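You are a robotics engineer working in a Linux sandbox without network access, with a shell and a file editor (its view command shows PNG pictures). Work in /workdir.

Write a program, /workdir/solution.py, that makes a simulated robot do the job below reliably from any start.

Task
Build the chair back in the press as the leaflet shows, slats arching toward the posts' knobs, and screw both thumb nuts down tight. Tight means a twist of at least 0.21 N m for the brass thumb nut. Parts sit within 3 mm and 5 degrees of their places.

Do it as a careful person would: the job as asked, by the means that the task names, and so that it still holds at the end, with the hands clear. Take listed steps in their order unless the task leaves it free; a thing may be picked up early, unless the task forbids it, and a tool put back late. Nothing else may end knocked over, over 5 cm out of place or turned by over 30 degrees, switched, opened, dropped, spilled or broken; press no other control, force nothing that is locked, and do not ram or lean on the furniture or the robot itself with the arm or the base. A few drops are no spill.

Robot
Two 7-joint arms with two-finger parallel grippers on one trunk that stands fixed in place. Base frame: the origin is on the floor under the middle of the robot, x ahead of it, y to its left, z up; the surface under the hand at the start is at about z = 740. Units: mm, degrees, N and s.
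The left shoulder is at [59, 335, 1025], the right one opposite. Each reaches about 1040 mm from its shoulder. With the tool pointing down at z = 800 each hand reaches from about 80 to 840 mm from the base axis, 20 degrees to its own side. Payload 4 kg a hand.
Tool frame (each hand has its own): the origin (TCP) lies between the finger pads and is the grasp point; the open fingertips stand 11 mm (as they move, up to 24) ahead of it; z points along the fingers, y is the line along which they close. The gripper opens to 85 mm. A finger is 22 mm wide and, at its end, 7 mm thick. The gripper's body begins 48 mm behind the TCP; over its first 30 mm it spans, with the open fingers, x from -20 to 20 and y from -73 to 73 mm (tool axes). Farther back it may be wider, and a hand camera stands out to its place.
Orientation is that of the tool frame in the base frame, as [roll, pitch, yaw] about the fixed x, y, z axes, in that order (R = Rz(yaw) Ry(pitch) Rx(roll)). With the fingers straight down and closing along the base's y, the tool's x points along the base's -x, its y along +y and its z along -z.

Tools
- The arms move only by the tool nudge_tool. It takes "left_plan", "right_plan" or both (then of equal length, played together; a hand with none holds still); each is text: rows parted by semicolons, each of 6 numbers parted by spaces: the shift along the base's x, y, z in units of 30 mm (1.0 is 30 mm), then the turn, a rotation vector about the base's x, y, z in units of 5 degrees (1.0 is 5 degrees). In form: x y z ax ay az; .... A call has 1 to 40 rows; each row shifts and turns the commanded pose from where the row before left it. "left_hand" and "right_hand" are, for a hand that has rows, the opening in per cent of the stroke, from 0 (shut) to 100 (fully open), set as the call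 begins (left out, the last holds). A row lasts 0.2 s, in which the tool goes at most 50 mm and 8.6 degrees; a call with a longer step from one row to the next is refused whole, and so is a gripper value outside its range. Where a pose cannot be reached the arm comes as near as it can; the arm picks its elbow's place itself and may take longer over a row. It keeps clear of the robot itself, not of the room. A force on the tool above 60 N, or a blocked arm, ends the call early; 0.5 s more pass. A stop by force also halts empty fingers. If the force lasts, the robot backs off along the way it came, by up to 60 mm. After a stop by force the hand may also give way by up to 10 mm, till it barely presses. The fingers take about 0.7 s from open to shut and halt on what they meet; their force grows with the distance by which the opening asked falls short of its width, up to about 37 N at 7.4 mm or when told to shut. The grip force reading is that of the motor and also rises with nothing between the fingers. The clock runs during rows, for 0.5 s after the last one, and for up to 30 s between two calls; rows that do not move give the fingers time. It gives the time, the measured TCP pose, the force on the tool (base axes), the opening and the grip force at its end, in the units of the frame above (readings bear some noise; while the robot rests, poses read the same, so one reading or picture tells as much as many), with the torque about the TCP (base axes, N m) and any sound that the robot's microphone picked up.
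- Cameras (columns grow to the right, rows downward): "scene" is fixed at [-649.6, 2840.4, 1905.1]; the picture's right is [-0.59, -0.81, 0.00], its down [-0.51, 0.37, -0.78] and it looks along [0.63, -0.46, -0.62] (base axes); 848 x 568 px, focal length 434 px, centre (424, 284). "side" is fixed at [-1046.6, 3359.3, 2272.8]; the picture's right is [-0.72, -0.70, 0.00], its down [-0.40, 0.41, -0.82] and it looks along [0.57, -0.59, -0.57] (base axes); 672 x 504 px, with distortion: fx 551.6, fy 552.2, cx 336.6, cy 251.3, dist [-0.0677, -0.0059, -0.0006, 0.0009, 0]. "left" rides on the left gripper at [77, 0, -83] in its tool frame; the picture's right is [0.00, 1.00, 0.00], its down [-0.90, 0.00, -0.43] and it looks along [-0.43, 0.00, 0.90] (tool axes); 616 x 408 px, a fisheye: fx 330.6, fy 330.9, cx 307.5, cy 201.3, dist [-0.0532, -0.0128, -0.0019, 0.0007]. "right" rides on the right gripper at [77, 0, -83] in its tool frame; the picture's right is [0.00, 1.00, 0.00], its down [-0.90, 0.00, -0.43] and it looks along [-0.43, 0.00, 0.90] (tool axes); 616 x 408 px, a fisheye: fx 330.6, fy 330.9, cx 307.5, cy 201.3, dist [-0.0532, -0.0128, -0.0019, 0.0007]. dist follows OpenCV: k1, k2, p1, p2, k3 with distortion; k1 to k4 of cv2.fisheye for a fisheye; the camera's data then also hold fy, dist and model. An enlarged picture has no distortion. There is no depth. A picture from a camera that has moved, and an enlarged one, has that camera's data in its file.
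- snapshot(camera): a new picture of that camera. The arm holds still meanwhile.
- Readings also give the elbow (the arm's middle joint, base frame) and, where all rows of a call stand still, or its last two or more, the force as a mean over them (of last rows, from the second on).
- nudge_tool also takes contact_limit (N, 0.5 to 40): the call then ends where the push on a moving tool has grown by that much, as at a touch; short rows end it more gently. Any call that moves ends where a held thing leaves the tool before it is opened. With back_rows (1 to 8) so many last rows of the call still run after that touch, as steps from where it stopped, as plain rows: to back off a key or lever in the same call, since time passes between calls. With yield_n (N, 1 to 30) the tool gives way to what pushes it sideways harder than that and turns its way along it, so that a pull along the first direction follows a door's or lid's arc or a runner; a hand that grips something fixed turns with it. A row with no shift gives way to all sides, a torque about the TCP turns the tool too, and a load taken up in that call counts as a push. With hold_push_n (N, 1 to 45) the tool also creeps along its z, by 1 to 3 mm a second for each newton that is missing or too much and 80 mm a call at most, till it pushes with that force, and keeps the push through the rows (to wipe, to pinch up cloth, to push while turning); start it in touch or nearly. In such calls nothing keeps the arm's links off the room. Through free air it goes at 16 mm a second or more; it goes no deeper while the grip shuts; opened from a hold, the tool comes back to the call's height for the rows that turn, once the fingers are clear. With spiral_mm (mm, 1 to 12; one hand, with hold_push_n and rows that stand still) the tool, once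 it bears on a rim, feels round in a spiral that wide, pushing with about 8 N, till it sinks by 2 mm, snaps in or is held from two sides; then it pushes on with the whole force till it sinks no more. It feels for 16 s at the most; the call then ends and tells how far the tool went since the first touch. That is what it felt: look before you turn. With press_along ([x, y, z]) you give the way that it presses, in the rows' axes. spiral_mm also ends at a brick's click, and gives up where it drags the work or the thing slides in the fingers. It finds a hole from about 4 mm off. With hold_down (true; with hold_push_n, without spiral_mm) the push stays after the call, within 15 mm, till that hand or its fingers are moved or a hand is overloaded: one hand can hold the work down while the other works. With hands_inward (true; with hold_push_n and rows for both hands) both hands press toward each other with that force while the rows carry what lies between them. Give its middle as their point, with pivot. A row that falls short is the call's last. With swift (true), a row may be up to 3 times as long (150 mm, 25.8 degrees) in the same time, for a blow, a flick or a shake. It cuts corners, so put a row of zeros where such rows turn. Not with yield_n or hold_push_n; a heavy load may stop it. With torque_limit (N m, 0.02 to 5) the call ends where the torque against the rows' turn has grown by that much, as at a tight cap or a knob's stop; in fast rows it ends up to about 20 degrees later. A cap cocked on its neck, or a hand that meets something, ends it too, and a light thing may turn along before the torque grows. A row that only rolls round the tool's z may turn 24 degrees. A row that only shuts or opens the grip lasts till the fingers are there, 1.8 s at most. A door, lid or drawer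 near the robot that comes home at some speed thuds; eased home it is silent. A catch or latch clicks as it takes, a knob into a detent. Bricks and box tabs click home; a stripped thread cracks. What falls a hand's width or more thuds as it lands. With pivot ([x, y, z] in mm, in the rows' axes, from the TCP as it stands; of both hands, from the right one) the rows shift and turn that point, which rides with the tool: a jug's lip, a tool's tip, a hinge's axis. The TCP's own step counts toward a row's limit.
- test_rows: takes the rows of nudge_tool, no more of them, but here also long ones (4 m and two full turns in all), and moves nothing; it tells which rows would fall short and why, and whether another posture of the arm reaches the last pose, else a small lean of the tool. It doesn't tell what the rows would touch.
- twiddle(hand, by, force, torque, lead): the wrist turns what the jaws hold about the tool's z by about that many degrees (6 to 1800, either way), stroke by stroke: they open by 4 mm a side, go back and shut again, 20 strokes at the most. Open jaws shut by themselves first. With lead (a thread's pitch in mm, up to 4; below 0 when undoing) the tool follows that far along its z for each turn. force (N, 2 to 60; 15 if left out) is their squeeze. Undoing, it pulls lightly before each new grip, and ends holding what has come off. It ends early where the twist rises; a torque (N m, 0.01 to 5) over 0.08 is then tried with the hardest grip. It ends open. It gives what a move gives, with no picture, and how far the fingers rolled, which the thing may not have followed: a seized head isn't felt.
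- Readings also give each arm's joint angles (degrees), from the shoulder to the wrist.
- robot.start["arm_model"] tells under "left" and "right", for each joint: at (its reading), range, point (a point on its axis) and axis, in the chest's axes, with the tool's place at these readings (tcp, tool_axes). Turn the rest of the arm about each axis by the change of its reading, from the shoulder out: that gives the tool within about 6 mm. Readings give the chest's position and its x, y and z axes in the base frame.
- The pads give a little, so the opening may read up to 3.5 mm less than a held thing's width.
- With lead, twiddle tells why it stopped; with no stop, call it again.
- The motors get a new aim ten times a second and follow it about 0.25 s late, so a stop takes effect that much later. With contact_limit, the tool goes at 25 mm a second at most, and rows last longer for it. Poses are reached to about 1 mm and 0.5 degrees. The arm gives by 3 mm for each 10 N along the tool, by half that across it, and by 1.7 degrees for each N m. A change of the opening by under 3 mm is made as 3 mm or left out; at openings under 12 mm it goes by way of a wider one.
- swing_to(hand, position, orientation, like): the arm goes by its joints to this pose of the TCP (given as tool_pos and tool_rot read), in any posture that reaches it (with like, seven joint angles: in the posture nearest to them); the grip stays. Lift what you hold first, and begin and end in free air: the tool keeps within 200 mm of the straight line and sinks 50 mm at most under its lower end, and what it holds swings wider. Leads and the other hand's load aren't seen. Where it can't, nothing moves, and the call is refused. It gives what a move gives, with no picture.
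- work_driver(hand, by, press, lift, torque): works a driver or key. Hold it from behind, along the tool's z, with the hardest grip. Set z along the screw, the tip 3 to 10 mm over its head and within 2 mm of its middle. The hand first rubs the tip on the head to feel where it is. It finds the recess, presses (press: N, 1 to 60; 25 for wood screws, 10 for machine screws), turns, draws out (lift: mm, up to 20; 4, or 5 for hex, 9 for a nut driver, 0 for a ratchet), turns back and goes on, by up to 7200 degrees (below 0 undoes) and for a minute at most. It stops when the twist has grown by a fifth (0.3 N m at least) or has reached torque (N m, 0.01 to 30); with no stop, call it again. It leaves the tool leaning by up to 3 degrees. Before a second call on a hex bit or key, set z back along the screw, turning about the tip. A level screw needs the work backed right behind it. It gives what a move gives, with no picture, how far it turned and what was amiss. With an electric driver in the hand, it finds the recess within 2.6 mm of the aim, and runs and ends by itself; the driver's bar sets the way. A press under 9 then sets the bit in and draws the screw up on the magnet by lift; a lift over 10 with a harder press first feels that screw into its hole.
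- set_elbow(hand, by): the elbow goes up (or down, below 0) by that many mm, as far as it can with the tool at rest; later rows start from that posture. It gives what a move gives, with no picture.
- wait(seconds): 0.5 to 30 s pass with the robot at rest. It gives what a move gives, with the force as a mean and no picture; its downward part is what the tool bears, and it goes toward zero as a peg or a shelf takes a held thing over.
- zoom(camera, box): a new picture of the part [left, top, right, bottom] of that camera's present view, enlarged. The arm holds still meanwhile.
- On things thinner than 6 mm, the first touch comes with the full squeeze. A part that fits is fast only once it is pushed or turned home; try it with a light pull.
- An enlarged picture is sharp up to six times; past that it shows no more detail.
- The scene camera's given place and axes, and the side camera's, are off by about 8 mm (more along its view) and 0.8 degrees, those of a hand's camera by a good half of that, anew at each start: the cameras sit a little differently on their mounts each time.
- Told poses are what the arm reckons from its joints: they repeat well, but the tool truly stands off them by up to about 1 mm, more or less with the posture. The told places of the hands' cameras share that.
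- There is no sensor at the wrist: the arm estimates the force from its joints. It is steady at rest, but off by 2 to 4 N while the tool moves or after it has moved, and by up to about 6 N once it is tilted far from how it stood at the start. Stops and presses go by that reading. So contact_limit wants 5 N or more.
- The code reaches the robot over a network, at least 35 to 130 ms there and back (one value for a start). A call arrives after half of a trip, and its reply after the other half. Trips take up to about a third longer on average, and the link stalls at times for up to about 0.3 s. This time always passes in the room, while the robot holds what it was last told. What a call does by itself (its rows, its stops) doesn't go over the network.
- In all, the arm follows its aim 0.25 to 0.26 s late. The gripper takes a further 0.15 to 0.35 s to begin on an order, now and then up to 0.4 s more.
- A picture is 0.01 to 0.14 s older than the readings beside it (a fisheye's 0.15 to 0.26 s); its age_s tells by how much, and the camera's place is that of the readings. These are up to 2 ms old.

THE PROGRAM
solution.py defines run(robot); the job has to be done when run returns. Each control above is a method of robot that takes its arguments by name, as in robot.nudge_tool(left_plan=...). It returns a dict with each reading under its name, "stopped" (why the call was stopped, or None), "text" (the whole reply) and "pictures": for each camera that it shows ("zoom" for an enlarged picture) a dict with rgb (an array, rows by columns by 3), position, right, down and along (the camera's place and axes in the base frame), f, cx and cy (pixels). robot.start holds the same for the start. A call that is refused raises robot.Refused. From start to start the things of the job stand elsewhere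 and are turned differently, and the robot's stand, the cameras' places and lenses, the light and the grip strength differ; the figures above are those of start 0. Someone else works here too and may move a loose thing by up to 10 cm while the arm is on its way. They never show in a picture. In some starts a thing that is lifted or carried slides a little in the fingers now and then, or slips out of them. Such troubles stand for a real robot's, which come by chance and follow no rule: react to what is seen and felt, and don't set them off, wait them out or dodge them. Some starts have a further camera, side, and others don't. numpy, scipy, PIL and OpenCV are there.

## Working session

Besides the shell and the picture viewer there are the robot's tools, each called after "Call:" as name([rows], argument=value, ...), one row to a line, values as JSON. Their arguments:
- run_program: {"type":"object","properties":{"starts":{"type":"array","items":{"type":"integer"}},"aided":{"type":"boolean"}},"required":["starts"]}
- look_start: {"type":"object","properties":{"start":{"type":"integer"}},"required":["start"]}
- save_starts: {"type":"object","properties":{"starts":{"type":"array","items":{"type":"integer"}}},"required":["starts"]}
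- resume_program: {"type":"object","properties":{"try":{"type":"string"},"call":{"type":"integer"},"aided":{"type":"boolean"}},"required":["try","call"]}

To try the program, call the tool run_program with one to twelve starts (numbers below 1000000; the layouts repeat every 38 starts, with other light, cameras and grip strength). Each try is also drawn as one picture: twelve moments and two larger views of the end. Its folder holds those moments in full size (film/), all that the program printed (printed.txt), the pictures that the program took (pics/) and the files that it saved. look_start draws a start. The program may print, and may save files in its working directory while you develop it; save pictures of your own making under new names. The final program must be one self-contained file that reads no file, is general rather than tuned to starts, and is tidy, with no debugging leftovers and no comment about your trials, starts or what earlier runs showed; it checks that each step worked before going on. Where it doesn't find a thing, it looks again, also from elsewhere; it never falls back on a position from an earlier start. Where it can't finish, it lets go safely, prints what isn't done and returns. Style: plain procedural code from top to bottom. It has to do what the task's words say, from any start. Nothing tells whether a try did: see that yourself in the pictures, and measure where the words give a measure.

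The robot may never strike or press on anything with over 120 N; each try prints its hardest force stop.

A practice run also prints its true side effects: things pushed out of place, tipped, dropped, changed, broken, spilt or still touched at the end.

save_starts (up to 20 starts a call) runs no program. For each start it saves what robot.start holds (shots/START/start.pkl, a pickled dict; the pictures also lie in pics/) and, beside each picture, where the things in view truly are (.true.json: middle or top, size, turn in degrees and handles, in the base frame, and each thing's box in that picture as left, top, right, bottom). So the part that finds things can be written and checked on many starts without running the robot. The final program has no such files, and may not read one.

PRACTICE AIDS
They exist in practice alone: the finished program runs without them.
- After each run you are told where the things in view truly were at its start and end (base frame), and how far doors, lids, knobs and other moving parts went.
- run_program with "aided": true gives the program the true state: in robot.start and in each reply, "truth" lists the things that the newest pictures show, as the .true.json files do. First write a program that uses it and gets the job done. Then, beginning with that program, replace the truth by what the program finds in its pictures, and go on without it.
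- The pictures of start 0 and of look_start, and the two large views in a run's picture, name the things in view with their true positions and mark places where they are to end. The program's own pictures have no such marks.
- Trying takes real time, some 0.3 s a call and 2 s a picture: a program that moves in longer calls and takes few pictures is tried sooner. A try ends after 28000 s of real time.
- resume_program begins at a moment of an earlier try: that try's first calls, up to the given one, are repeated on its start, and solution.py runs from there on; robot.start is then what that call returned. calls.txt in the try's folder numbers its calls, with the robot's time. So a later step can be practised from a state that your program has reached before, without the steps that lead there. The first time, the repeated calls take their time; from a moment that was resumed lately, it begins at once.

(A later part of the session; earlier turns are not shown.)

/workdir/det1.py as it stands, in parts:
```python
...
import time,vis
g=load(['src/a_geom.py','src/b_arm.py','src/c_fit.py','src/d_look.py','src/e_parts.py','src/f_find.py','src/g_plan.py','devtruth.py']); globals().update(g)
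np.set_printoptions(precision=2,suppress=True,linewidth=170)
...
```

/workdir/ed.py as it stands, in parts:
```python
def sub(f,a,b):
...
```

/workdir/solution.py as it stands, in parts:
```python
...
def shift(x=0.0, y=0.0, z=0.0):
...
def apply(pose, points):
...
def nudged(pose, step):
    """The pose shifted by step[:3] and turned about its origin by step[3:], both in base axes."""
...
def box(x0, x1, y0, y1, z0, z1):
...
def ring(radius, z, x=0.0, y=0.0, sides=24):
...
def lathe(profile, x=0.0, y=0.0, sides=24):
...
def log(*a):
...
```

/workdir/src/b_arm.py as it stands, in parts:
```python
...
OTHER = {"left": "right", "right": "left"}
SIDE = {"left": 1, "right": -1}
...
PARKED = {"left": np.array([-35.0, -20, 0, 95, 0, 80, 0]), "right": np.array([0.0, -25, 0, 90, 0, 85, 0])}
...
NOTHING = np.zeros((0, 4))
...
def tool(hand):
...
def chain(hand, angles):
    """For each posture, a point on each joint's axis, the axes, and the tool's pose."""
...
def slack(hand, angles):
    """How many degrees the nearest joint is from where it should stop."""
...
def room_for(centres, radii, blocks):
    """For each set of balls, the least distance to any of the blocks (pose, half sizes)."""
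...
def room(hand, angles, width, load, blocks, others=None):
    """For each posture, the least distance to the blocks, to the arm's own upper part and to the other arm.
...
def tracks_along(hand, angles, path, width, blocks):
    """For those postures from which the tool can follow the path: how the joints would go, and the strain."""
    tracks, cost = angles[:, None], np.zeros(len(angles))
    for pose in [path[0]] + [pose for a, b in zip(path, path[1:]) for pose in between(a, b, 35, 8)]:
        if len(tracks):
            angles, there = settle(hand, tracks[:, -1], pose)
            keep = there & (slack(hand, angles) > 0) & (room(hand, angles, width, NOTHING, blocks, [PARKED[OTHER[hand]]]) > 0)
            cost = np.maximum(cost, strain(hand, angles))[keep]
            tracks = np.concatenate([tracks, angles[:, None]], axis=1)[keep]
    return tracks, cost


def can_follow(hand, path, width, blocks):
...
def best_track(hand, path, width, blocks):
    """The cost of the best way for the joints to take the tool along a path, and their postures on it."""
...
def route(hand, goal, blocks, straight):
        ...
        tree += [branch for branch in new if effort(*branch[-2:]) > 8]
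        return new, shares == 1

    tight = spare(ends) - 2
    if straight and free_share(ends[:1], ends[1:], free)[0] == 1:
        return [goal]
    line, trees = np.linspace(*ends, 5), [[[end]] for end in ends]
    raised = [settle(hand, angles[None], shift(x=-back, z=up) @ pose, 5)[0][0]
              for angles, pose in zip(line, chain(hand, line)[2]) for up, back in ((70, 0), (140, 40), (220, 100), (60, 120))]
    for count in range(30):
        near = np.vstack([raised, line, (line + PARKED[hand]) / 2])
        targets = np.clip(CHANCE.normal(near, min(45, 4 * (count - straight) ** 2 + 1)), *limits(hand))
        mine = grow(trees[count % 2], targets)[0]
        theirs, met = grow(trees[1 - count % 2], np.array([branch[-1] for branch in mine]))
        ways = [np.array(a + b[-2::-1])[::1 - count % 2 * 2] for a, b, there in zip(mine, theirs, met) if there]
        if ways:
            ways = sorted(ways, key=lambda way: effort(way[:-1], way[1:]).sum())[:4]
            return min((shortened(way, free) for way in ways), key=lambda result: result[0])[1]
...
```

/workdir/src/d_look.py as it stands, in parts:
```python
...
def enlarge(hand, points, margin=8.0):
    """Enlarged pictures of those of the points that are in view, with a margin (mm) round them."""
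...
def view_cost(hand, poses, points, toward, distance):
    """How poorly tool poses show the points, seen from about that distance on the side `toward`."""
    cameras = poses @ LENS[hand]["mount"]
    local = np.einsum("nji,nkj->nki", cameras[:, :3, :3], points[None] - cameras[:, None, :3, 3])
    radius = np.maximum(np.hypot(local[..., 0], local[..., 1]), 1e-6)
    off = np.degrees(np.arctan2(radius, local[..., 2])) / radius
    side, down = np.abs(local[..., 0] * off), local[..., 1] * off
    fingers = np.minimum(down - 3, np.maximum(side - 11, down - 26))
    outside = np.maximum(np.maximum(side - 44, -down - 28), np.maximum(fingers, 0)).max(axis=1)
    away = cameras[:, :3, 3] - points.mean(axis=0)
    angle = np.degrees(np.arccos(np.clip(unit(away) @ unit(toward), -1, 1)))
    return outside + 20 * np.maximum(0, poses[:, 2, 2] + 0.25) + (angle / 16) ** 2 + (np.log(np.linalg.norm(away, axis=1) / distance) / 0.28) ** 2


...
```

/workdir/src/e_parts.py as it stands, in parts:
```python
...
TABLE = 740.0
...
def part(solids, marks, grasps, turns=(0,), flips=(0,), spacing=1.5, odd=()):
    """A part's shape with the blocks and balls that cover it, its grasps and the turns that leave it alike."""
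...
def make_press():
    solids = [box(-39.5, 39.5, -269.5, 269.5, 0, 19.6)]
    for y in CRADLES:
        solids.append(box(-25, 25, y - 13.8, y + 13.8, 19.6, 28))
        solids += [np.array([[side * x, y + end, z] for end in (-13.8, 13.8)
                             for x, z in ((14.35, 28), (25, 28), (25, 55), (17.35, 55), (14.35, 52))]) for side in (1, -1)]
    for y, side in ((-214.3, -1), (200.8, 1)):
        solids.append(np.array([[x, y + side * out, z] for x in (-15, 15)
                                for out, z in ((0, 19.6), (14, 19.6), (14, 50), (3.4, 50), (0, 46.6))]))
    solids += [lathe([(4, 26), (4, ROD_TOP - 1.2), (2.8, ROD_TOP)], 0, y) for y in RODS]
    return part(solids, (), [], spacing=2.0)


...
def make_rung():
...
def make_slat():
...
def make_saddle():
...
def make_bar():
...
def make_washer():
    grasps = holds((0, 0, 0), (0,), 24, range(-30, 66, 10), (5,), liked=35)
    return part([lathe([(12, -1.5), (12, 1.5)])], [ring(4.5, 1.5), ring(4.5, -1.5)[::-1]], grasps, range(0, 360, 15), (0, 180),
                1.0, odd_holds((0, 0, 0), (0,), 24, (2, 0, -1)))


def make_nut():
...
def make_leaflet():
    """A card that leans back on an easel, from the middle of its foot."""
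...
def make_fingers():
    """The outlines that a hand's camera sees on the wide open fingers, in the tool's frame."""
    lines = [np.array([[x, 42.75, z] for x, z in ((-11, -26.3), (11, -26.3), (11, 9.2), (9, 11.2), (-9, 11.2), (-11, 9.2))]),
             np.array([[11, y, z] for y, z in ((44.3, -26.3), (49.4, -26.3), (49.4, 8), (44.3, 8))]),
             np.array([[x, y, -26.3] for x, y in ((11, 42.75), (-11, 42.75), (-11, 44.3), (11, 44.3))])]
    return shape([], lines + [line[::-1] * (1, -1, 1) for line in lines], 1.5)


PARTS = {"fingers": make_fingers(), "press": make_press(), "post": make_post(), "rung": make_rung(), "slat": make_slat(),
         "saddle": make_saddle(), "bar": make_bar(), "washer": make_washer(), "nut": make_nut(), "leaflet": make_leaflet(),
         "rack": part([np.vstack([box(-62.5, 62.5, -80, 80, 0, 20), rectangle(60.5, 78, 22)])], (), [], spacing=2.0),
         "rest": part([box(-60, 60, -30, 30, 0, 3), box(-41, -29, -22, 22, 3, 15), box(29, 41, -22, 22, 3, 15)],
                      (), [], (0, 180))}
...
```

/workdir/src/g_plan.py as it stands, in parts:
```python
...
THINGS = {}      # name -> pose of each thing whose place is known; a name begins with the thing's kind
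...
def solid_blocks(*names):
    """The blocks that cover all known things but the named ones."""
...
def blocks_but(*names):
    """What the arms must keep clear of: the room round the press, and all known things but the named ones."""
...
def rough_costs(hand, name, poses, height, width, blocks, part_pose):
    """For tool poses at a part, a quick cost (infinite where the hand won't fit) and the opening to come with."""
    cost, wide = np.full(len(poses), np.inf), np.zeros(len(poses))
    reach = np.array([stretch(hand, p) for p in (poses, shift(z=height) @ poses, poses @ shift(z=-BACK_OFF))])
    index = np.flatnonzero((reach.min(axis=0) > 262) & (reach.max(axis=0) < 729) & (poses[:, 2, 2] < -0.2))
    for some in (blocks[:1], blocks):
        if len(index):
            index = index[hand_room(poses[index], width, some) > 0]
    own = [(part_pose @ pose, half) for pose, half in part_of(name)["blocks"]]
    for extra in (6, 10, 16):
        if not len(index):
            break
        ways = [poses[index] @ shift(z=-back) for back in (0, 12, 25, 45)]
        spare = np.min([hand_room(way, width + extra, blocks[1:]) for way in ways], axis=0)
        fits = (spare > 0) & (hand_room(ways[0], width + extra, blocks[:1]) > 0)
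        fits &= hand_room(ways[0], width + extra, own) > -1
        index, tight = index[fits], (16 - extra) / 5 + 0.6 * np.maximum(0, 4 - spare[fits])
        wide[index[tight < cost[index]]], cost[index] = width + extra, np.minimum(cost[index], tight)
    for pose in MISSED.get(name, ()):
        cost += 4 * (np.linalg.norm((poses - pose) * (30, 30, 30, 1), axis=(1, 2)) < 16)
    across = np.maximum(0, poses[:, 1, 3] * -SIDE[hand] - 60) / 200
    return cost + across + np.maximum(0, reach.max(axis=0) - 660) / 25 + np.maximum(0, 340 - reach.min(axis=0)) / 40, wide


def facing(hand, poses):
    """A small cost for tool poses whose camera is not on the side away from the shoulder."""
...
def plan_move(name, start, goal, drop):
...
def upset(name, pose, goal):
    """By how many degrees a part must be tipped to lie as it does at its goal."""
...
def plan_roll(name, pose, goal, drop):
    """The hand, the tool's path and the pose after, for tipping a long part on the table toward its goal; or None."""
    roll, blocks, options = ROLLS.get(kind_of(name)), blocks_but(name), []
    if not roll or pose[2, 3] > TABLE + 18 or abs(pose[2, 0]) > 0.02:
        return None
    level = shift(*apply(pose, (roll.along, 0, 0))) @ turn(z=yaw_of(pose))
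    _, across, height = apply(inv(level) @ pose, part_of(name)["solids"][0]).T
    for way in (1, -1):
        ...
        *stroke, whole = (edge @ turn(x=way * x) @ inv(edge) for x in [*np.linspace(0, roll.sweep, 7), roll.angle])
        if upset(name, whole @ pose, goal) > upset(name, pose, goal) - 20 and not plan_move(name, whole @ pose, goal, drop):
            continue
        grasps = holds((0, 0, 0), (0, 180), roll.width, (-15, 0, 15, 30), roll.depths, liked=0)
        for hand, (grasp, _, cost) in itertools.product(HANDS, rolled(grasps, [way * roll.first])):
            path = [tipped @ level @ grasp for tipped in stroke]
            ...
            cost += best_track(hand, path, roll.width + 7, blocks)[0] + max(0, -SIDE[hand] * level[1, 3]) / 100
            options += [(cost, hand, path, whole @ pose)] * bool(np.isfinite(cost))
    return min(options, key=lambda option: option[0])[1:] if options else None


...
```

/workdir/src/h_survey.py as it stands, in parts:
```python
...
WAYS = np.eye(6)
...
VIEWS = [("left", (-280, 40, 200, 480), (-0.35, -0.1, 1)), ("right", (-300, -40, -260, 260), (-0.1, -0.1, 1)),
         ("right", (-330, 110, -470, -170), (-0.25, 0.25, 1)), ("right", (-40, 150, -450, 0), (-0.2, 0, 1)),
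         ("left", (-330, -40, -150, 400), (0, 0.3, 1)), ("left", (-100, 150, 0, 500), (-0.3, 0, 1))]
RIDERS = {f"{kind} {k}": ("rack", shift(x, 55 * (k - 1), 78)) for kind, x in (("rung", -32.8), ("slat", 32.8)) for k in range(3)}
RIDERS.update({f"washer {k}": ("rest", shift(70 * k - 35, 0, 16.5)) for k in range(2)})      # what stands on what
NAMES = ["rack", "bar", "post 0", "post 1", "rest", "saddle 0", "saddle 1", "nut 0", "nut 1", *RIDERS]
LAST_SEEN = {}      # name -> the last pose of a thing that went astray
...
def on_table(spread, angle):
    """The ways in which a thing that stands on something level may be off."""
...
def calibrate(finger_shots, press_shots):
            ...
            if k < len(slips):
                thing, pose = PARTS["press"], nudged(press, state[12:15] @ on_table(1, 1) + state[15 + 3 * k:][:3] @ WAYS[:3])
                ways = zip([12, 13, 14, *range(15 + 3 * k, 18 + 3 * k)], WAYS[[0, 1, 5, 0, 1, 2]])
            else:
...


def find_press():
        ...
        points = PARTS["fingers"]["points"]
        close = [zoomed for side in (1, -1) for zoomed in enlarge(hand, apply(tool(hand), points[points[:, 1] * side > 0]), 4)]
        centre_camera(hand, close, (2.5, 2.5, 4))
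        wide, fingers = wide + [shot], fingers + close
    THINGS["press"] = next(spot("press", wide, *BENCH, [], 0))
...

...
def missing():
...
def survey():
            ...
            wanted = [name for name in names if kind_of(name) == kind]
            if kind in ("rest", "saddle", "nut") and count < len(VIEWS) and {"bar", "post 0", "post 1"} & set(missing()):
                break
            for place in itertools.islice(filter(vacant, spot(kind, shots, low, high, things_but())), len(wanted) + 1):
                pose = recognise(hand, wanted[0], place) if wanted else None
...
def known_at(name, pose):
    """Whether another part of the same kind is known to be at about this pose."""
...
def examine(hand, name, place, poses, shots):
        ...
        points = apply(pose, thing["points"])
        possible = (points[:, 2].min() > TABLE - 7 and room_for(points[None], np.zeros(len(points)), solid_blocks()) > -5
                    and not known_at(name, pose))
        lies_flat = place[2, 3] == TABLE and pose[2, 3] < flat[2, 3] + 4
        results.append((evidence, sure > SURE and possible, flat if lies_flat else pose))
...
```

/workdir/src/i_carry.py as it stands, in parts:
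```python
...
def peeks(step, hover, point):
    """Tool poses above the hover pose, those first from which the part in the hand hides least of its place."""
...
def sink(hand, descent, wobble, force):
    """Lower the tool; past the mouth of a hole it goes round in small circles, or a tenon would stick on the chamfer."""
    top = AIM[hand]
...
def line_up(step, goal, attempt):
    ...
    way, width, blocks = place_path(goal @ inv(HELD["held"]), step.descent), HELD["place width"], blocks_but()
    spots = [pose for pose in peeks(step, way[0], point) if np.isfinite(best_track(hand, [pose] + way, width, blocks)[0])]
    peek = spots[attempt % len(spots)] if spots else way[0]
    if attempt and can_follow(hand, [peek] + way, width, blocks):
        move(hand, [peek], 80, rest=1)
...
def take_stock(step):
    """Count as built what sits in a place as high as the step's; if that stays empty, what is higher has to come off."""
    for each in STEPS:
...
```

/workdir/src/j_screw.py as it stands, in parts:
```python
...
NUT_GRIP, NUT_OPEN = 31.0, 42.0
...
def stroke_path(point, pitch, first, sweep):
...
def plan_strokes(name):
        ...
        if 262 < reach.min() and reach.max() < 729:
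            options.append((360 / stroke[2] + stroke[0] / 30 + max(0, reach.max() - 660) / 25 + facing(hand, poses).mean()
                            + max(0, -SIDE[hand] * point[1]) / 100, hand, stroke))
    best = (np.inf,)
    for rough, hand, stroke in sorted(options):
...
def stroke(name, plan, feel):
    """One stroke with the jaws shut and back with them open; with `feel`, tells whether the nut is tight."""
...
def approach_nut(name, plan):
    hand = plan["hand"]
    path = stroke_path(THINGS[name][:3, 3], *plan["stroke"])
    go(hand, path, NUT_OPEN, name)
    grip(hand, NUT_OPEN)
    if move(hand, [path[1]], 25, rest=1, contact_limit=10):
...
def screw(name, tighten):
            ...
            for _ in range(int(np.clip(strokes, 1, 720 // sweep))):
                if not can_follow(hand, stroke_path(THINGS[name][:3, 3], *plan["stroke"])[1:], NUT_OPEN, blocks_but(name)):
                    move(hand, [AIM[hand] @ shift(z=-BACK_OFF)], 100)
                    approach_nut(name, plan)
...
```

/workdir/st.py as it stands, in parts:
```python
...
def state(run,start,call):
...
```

```bash
cd /workdir && python3 - <<'E'
from ed import *
sub('b_arm.py','''            keep = there & (slack(hand, angles) > 0) & (room(hand, angles, width, NOTHING, blocks, [PARKED[OTHER[hand]]]) > 0)
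''','''            keep = there & (slack(hand, angles) > 0)
            keep &= room(hand, angles, width, NOTHING, blocks, [PARKED[OTHER[hand]]]) > 0
''')
sub('b_arm.py','''chain(hand, line)[2]) for up, back in''','''chain(hand, line)[2])
              for up, back in''')
sub('d_look.py','''    return outside + 20 * np.maximum(0, poses[:, 2, 2] + 0.25) + (angle / 16) ** 2 + (np.log(np.linalg.norm(away, axis=1) / distance) / 0.28) ** 2
''','''    farther = np.log(np.linalg.norm(away, axis=1) / distance)
    return outside + 20 * np.maximum(0, poses[:, 2, 2] + 0.25) + (angle / 16) ** 2 + (farther / 0.28) ** 2
''')
sub('e_parts.py','''        solids += [np.array([[side * x, y + end, z] for end in (-13.8, 13.8)
                             for x, z in ((14.35, 28), (25, 28), (25, 55), (17.35, 55), (14.35, 52))]) for side in (1, -1)]
''','''        solids += [np.array([[side * x, y + end, z] for end in (-13.8, 13.8) for x, z in cheek]) for side in (1, -1)]
''')
sub('e_parts.py','''    solids = [box(-39.5, 39.5, -269.5, 269.5, 0, 19.6)]
''','''    solids = [box(-39.5, 39.5, -269.5, 269.5, 0, 19.6)]
    cheek = (14.35, 28), (25, 28), (25, 55), (17.35, 55), (14.35, 52)
''')
sub('e_parts.py','''    return part([lathe([(12, -1.5), (12, 1.5)])], [ring(4.5, 1.5), ring(4.5, -1.5)[::-1]], grasps, range(0, 360, 15), (0, 180),
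                1.0, odd_holds''','''    return part([lathe([(12, -1.5), (12, 1.5)])], [ring(4.5, 1.5), ring(4.5, -1.5)[::-1]], grasps,
                range(0, 360, 15), (0, 180), 1.0, odd_holds''')
sub('e_parts.py','''    lines = [np.array([[x, 42.75, z] for x, z in ((-11, -26.3), (11, -26.3), (11, 9.2), (9, 11.2), (-9, 11.2), (-11, 9.2))]),
''','''    pad = (-11, -26.3), (11, -26.3), (11, 9.2), (9, 11.2), (-9, 11.2), (-11, 9.2)
    lines = [np.array([[x, 42.75, z] for x, z in pad]),
''')
sub('e_parts.py','''"rung": make_rung(), "slat": make_slat(),
         "saddle": make_saddle(), "bar": make_bar(), "washer": make_washer(), "nut": make_nut(), "leaflet": make_leaflet(),
''','''"rung": make_rung(),
         "slat": make_slat(), "saddle": make_saddle(), "bar": make_bar(), "washer": make_washer(), "nut": make_nut(),
         "leaflet": make_leaflet(),
''')
sub('g_plan.py','''    return cost + across + np.maximum(0, reach.max(axis=0) - 660) / 25 + np.maximum(0, 340 - reach.min(axis=0)) / 40, wide
''','''    awkward = np.maximum(0, reach.max(axis=0) - 660) / 25 + np.maximum(0, 340 - reach.min(axis=0)) / 40
    return cost + across + awkward, wide
''')
sub('g_plan.py','''        if upset(name, whole @ pose, goal) > upset(name, pose, goal) - 20 and not plan_move(name, whole @ pose, goal, drop):
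            continue
''','''        after = whole @ pose
        if upset(name, after, goal) > upset(name, pose, goal) - 20 and not plan_move(name, after, goal, drop):
            continue
''')
sub('g_plan.py','[(cost, hand, path, whole @ pose)]','[(cost, hand, path, after)]')
sub('h_survey.py','''RIDERS = {f"{kind} {k}": ("rack", shift(x, 55 * (k - 1), 78)) for kind, x in (("rung", -32.8), ("slat", 32.8)) for k in range(3)}
RIDERS.update({f"washer {k}": ("rest", shift(70 * k - 35, 0, 16.5)) for k in range(2)})      # what stands on what
''','''RIDERS = {      # name -> the thing that a part stands on, and its pose on that
    **{f"rung {k}": ("rack", shift(-32.8, 55 * (k - 1), 78)) for k in range(3)},
    **{f"slat {k}": ("rack", shift(32.8, 55 * (k - 1), 78)) for k in range(3)},
    **{f"washer {k}": ("rest", shift(70 * k - 35, 0, 16.5)) for k in range(2)}}
''')
sub('h_survey.py','''                thing, pose = PARTS["press"], nudged(press, state[12:15] @ on_table(1, 1) + state[15 + 3 * k:][:3] @ WAYS[:3])
''','''                thing = PARTS["press"]
                pose = nudged(press, state[12:15] @ on_table(1, 1) + state[15 + 3 * k:][:3] @ WAYS[:3])
''')
sub('h_survey.py','''        close = [zoomed for side in (1, -1) for zoomed in enlarge(hand, apply(tool(hand), points[points[:, 1] * side > 0]), 4)]
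''','''        close = [zoomed for side in (1, -1)
                 for zoomed in enlarge(hand, apply(tool(hand), points[points[:, 1] * side > 0]), 4)]
''')
sub('h_survey.py','''            if kind in ("rest", "saddle", "nut") and count < len(VIEWS) and {"bar", "post 0", "post 1"} & set(missing()):
                break
''','''            long_ones_missing = {"bar", "post 0", "post 1"} & set(missing())
            if kind in ("rest", "saddle", "nut") and long_ones_missing and count < len(VIEWS):
                break
''')
sub('h_survey.py','''        possible = (points[:, 2].min() > TABLE - 7 and room_for(points[None], np.zeros(len(points)), solid_blocks()) > -5
                    and not known_at(name, pose))
''','''        possible = (points[:, 2].min() > TABLE - 7 and not known_at(name, pose)
                    and room_for(points[None], np.zeros(len(points)), solid_blocks()) > -5)
''')
sub('i_carry.py','''"""Lower the tool; past the mouth of a hole it goes round in small circles, or a tenon would stick on the chamfer."""''','''"""Lower the tool; past the mouth of a hole it goes in small circles, or a tenon would stick on the chamfer."""''')
sub('i_carry.py','''    spots = [pose for pose in peeks(step, way[0], point) if np.isfinite(best_track(hand, [pose] + way, width, blocks)[0])]
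''','''    spots = [pose for pose in peeks(step, way[0], point)
             if np.isfinite(best_track(hand, [pose] + way, width, blocks)[0])]
''')
sub('i_carry.py','''"""Count as built what sits in a place as high as the step's; if that stays empty, what is higher has to come off."""''','''"""Count as built what sits in a place as high as the step's; if that stays empty, all above has to come off."""''')
sub('j_screw.py','''            options.append((360 / stroke[2] + stroke[0] / 30 + max(0, reach.max() - 660) / 25 + facing(hand, poses).mean()
                            + max(0, -SIDE[hand] * point[1]) / 100, hand, stroke))
''','''            awkward = max(0, reach.max() - 660) / 25 + facing(hand, poses).mean() + max(0, -SIDE[hand] * point[1]) / 100
            options.append((360 / stroke[2] + stroke[0] / 30 + awkward, hand, stroke))
''')
sub('j_screw.py','''                if not can_follow(hand, stroke_path(THINGS[name][:3, 3], *plan["stroke"])[1:], NUT_OPEN, blocks_but(name)):
''','''                path = stroke_path(THINGS[name][:3, 3], *plan["stroke"])
                if not can_follow(hand, path[1:], NUT_OPEN, blocks_but(name)):
''')
E
awk 'length>120{print FILENAME":"FNR": "length": "$0}' src/[a-k]*.py; python3 mk.py; python3 -m pyflakes solution.py 2>&1 | head; python3 dry.py 3 | cut -c1-200; cat mk.py; cat sm.sh
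```

```text
python3.13: No module named pyflakes
3 px699 py10 OK cpu 48 clock 879 sw 94 short 0 pol3 rul1 rul1 rul1 slr5 sll4 sll3 pol4 sal4 sar3 bal4 wal5 war1 nul4 l15/30/90 nur1 r15/60/120 
import sys,glob
src=''.join(open(f).read().rstrip()+'\n\n\n' for f in sorted(glob.glob('src/*.py'))+sys.argv[1:])
open('solution.py','w').write(src)
#!/bin/bash
# sm.sh RUN [starts] : notable events
r=$(printf %03d $1); shift
for d in $(if [ $# -gt 0 ]; then for s in "$@"; do echo runs/${r}_start$s; done; else ls -d runs/${r}_*; fi); do echo "--- $d"
grep -E '^  !! build|^ (roll_over|goes_in False|plan_stopover|plan_drag|hunt|free_hand)|SWING OFF|REFUSED|=== end|Error|^ audit .*XX' $d/log.txt | sed 's/ \[[0-9.]*s\]$//' | cut -c1-${W:-130} | uniq -c | sed 's/^ *1 //' | head -${N:-25}; done
```

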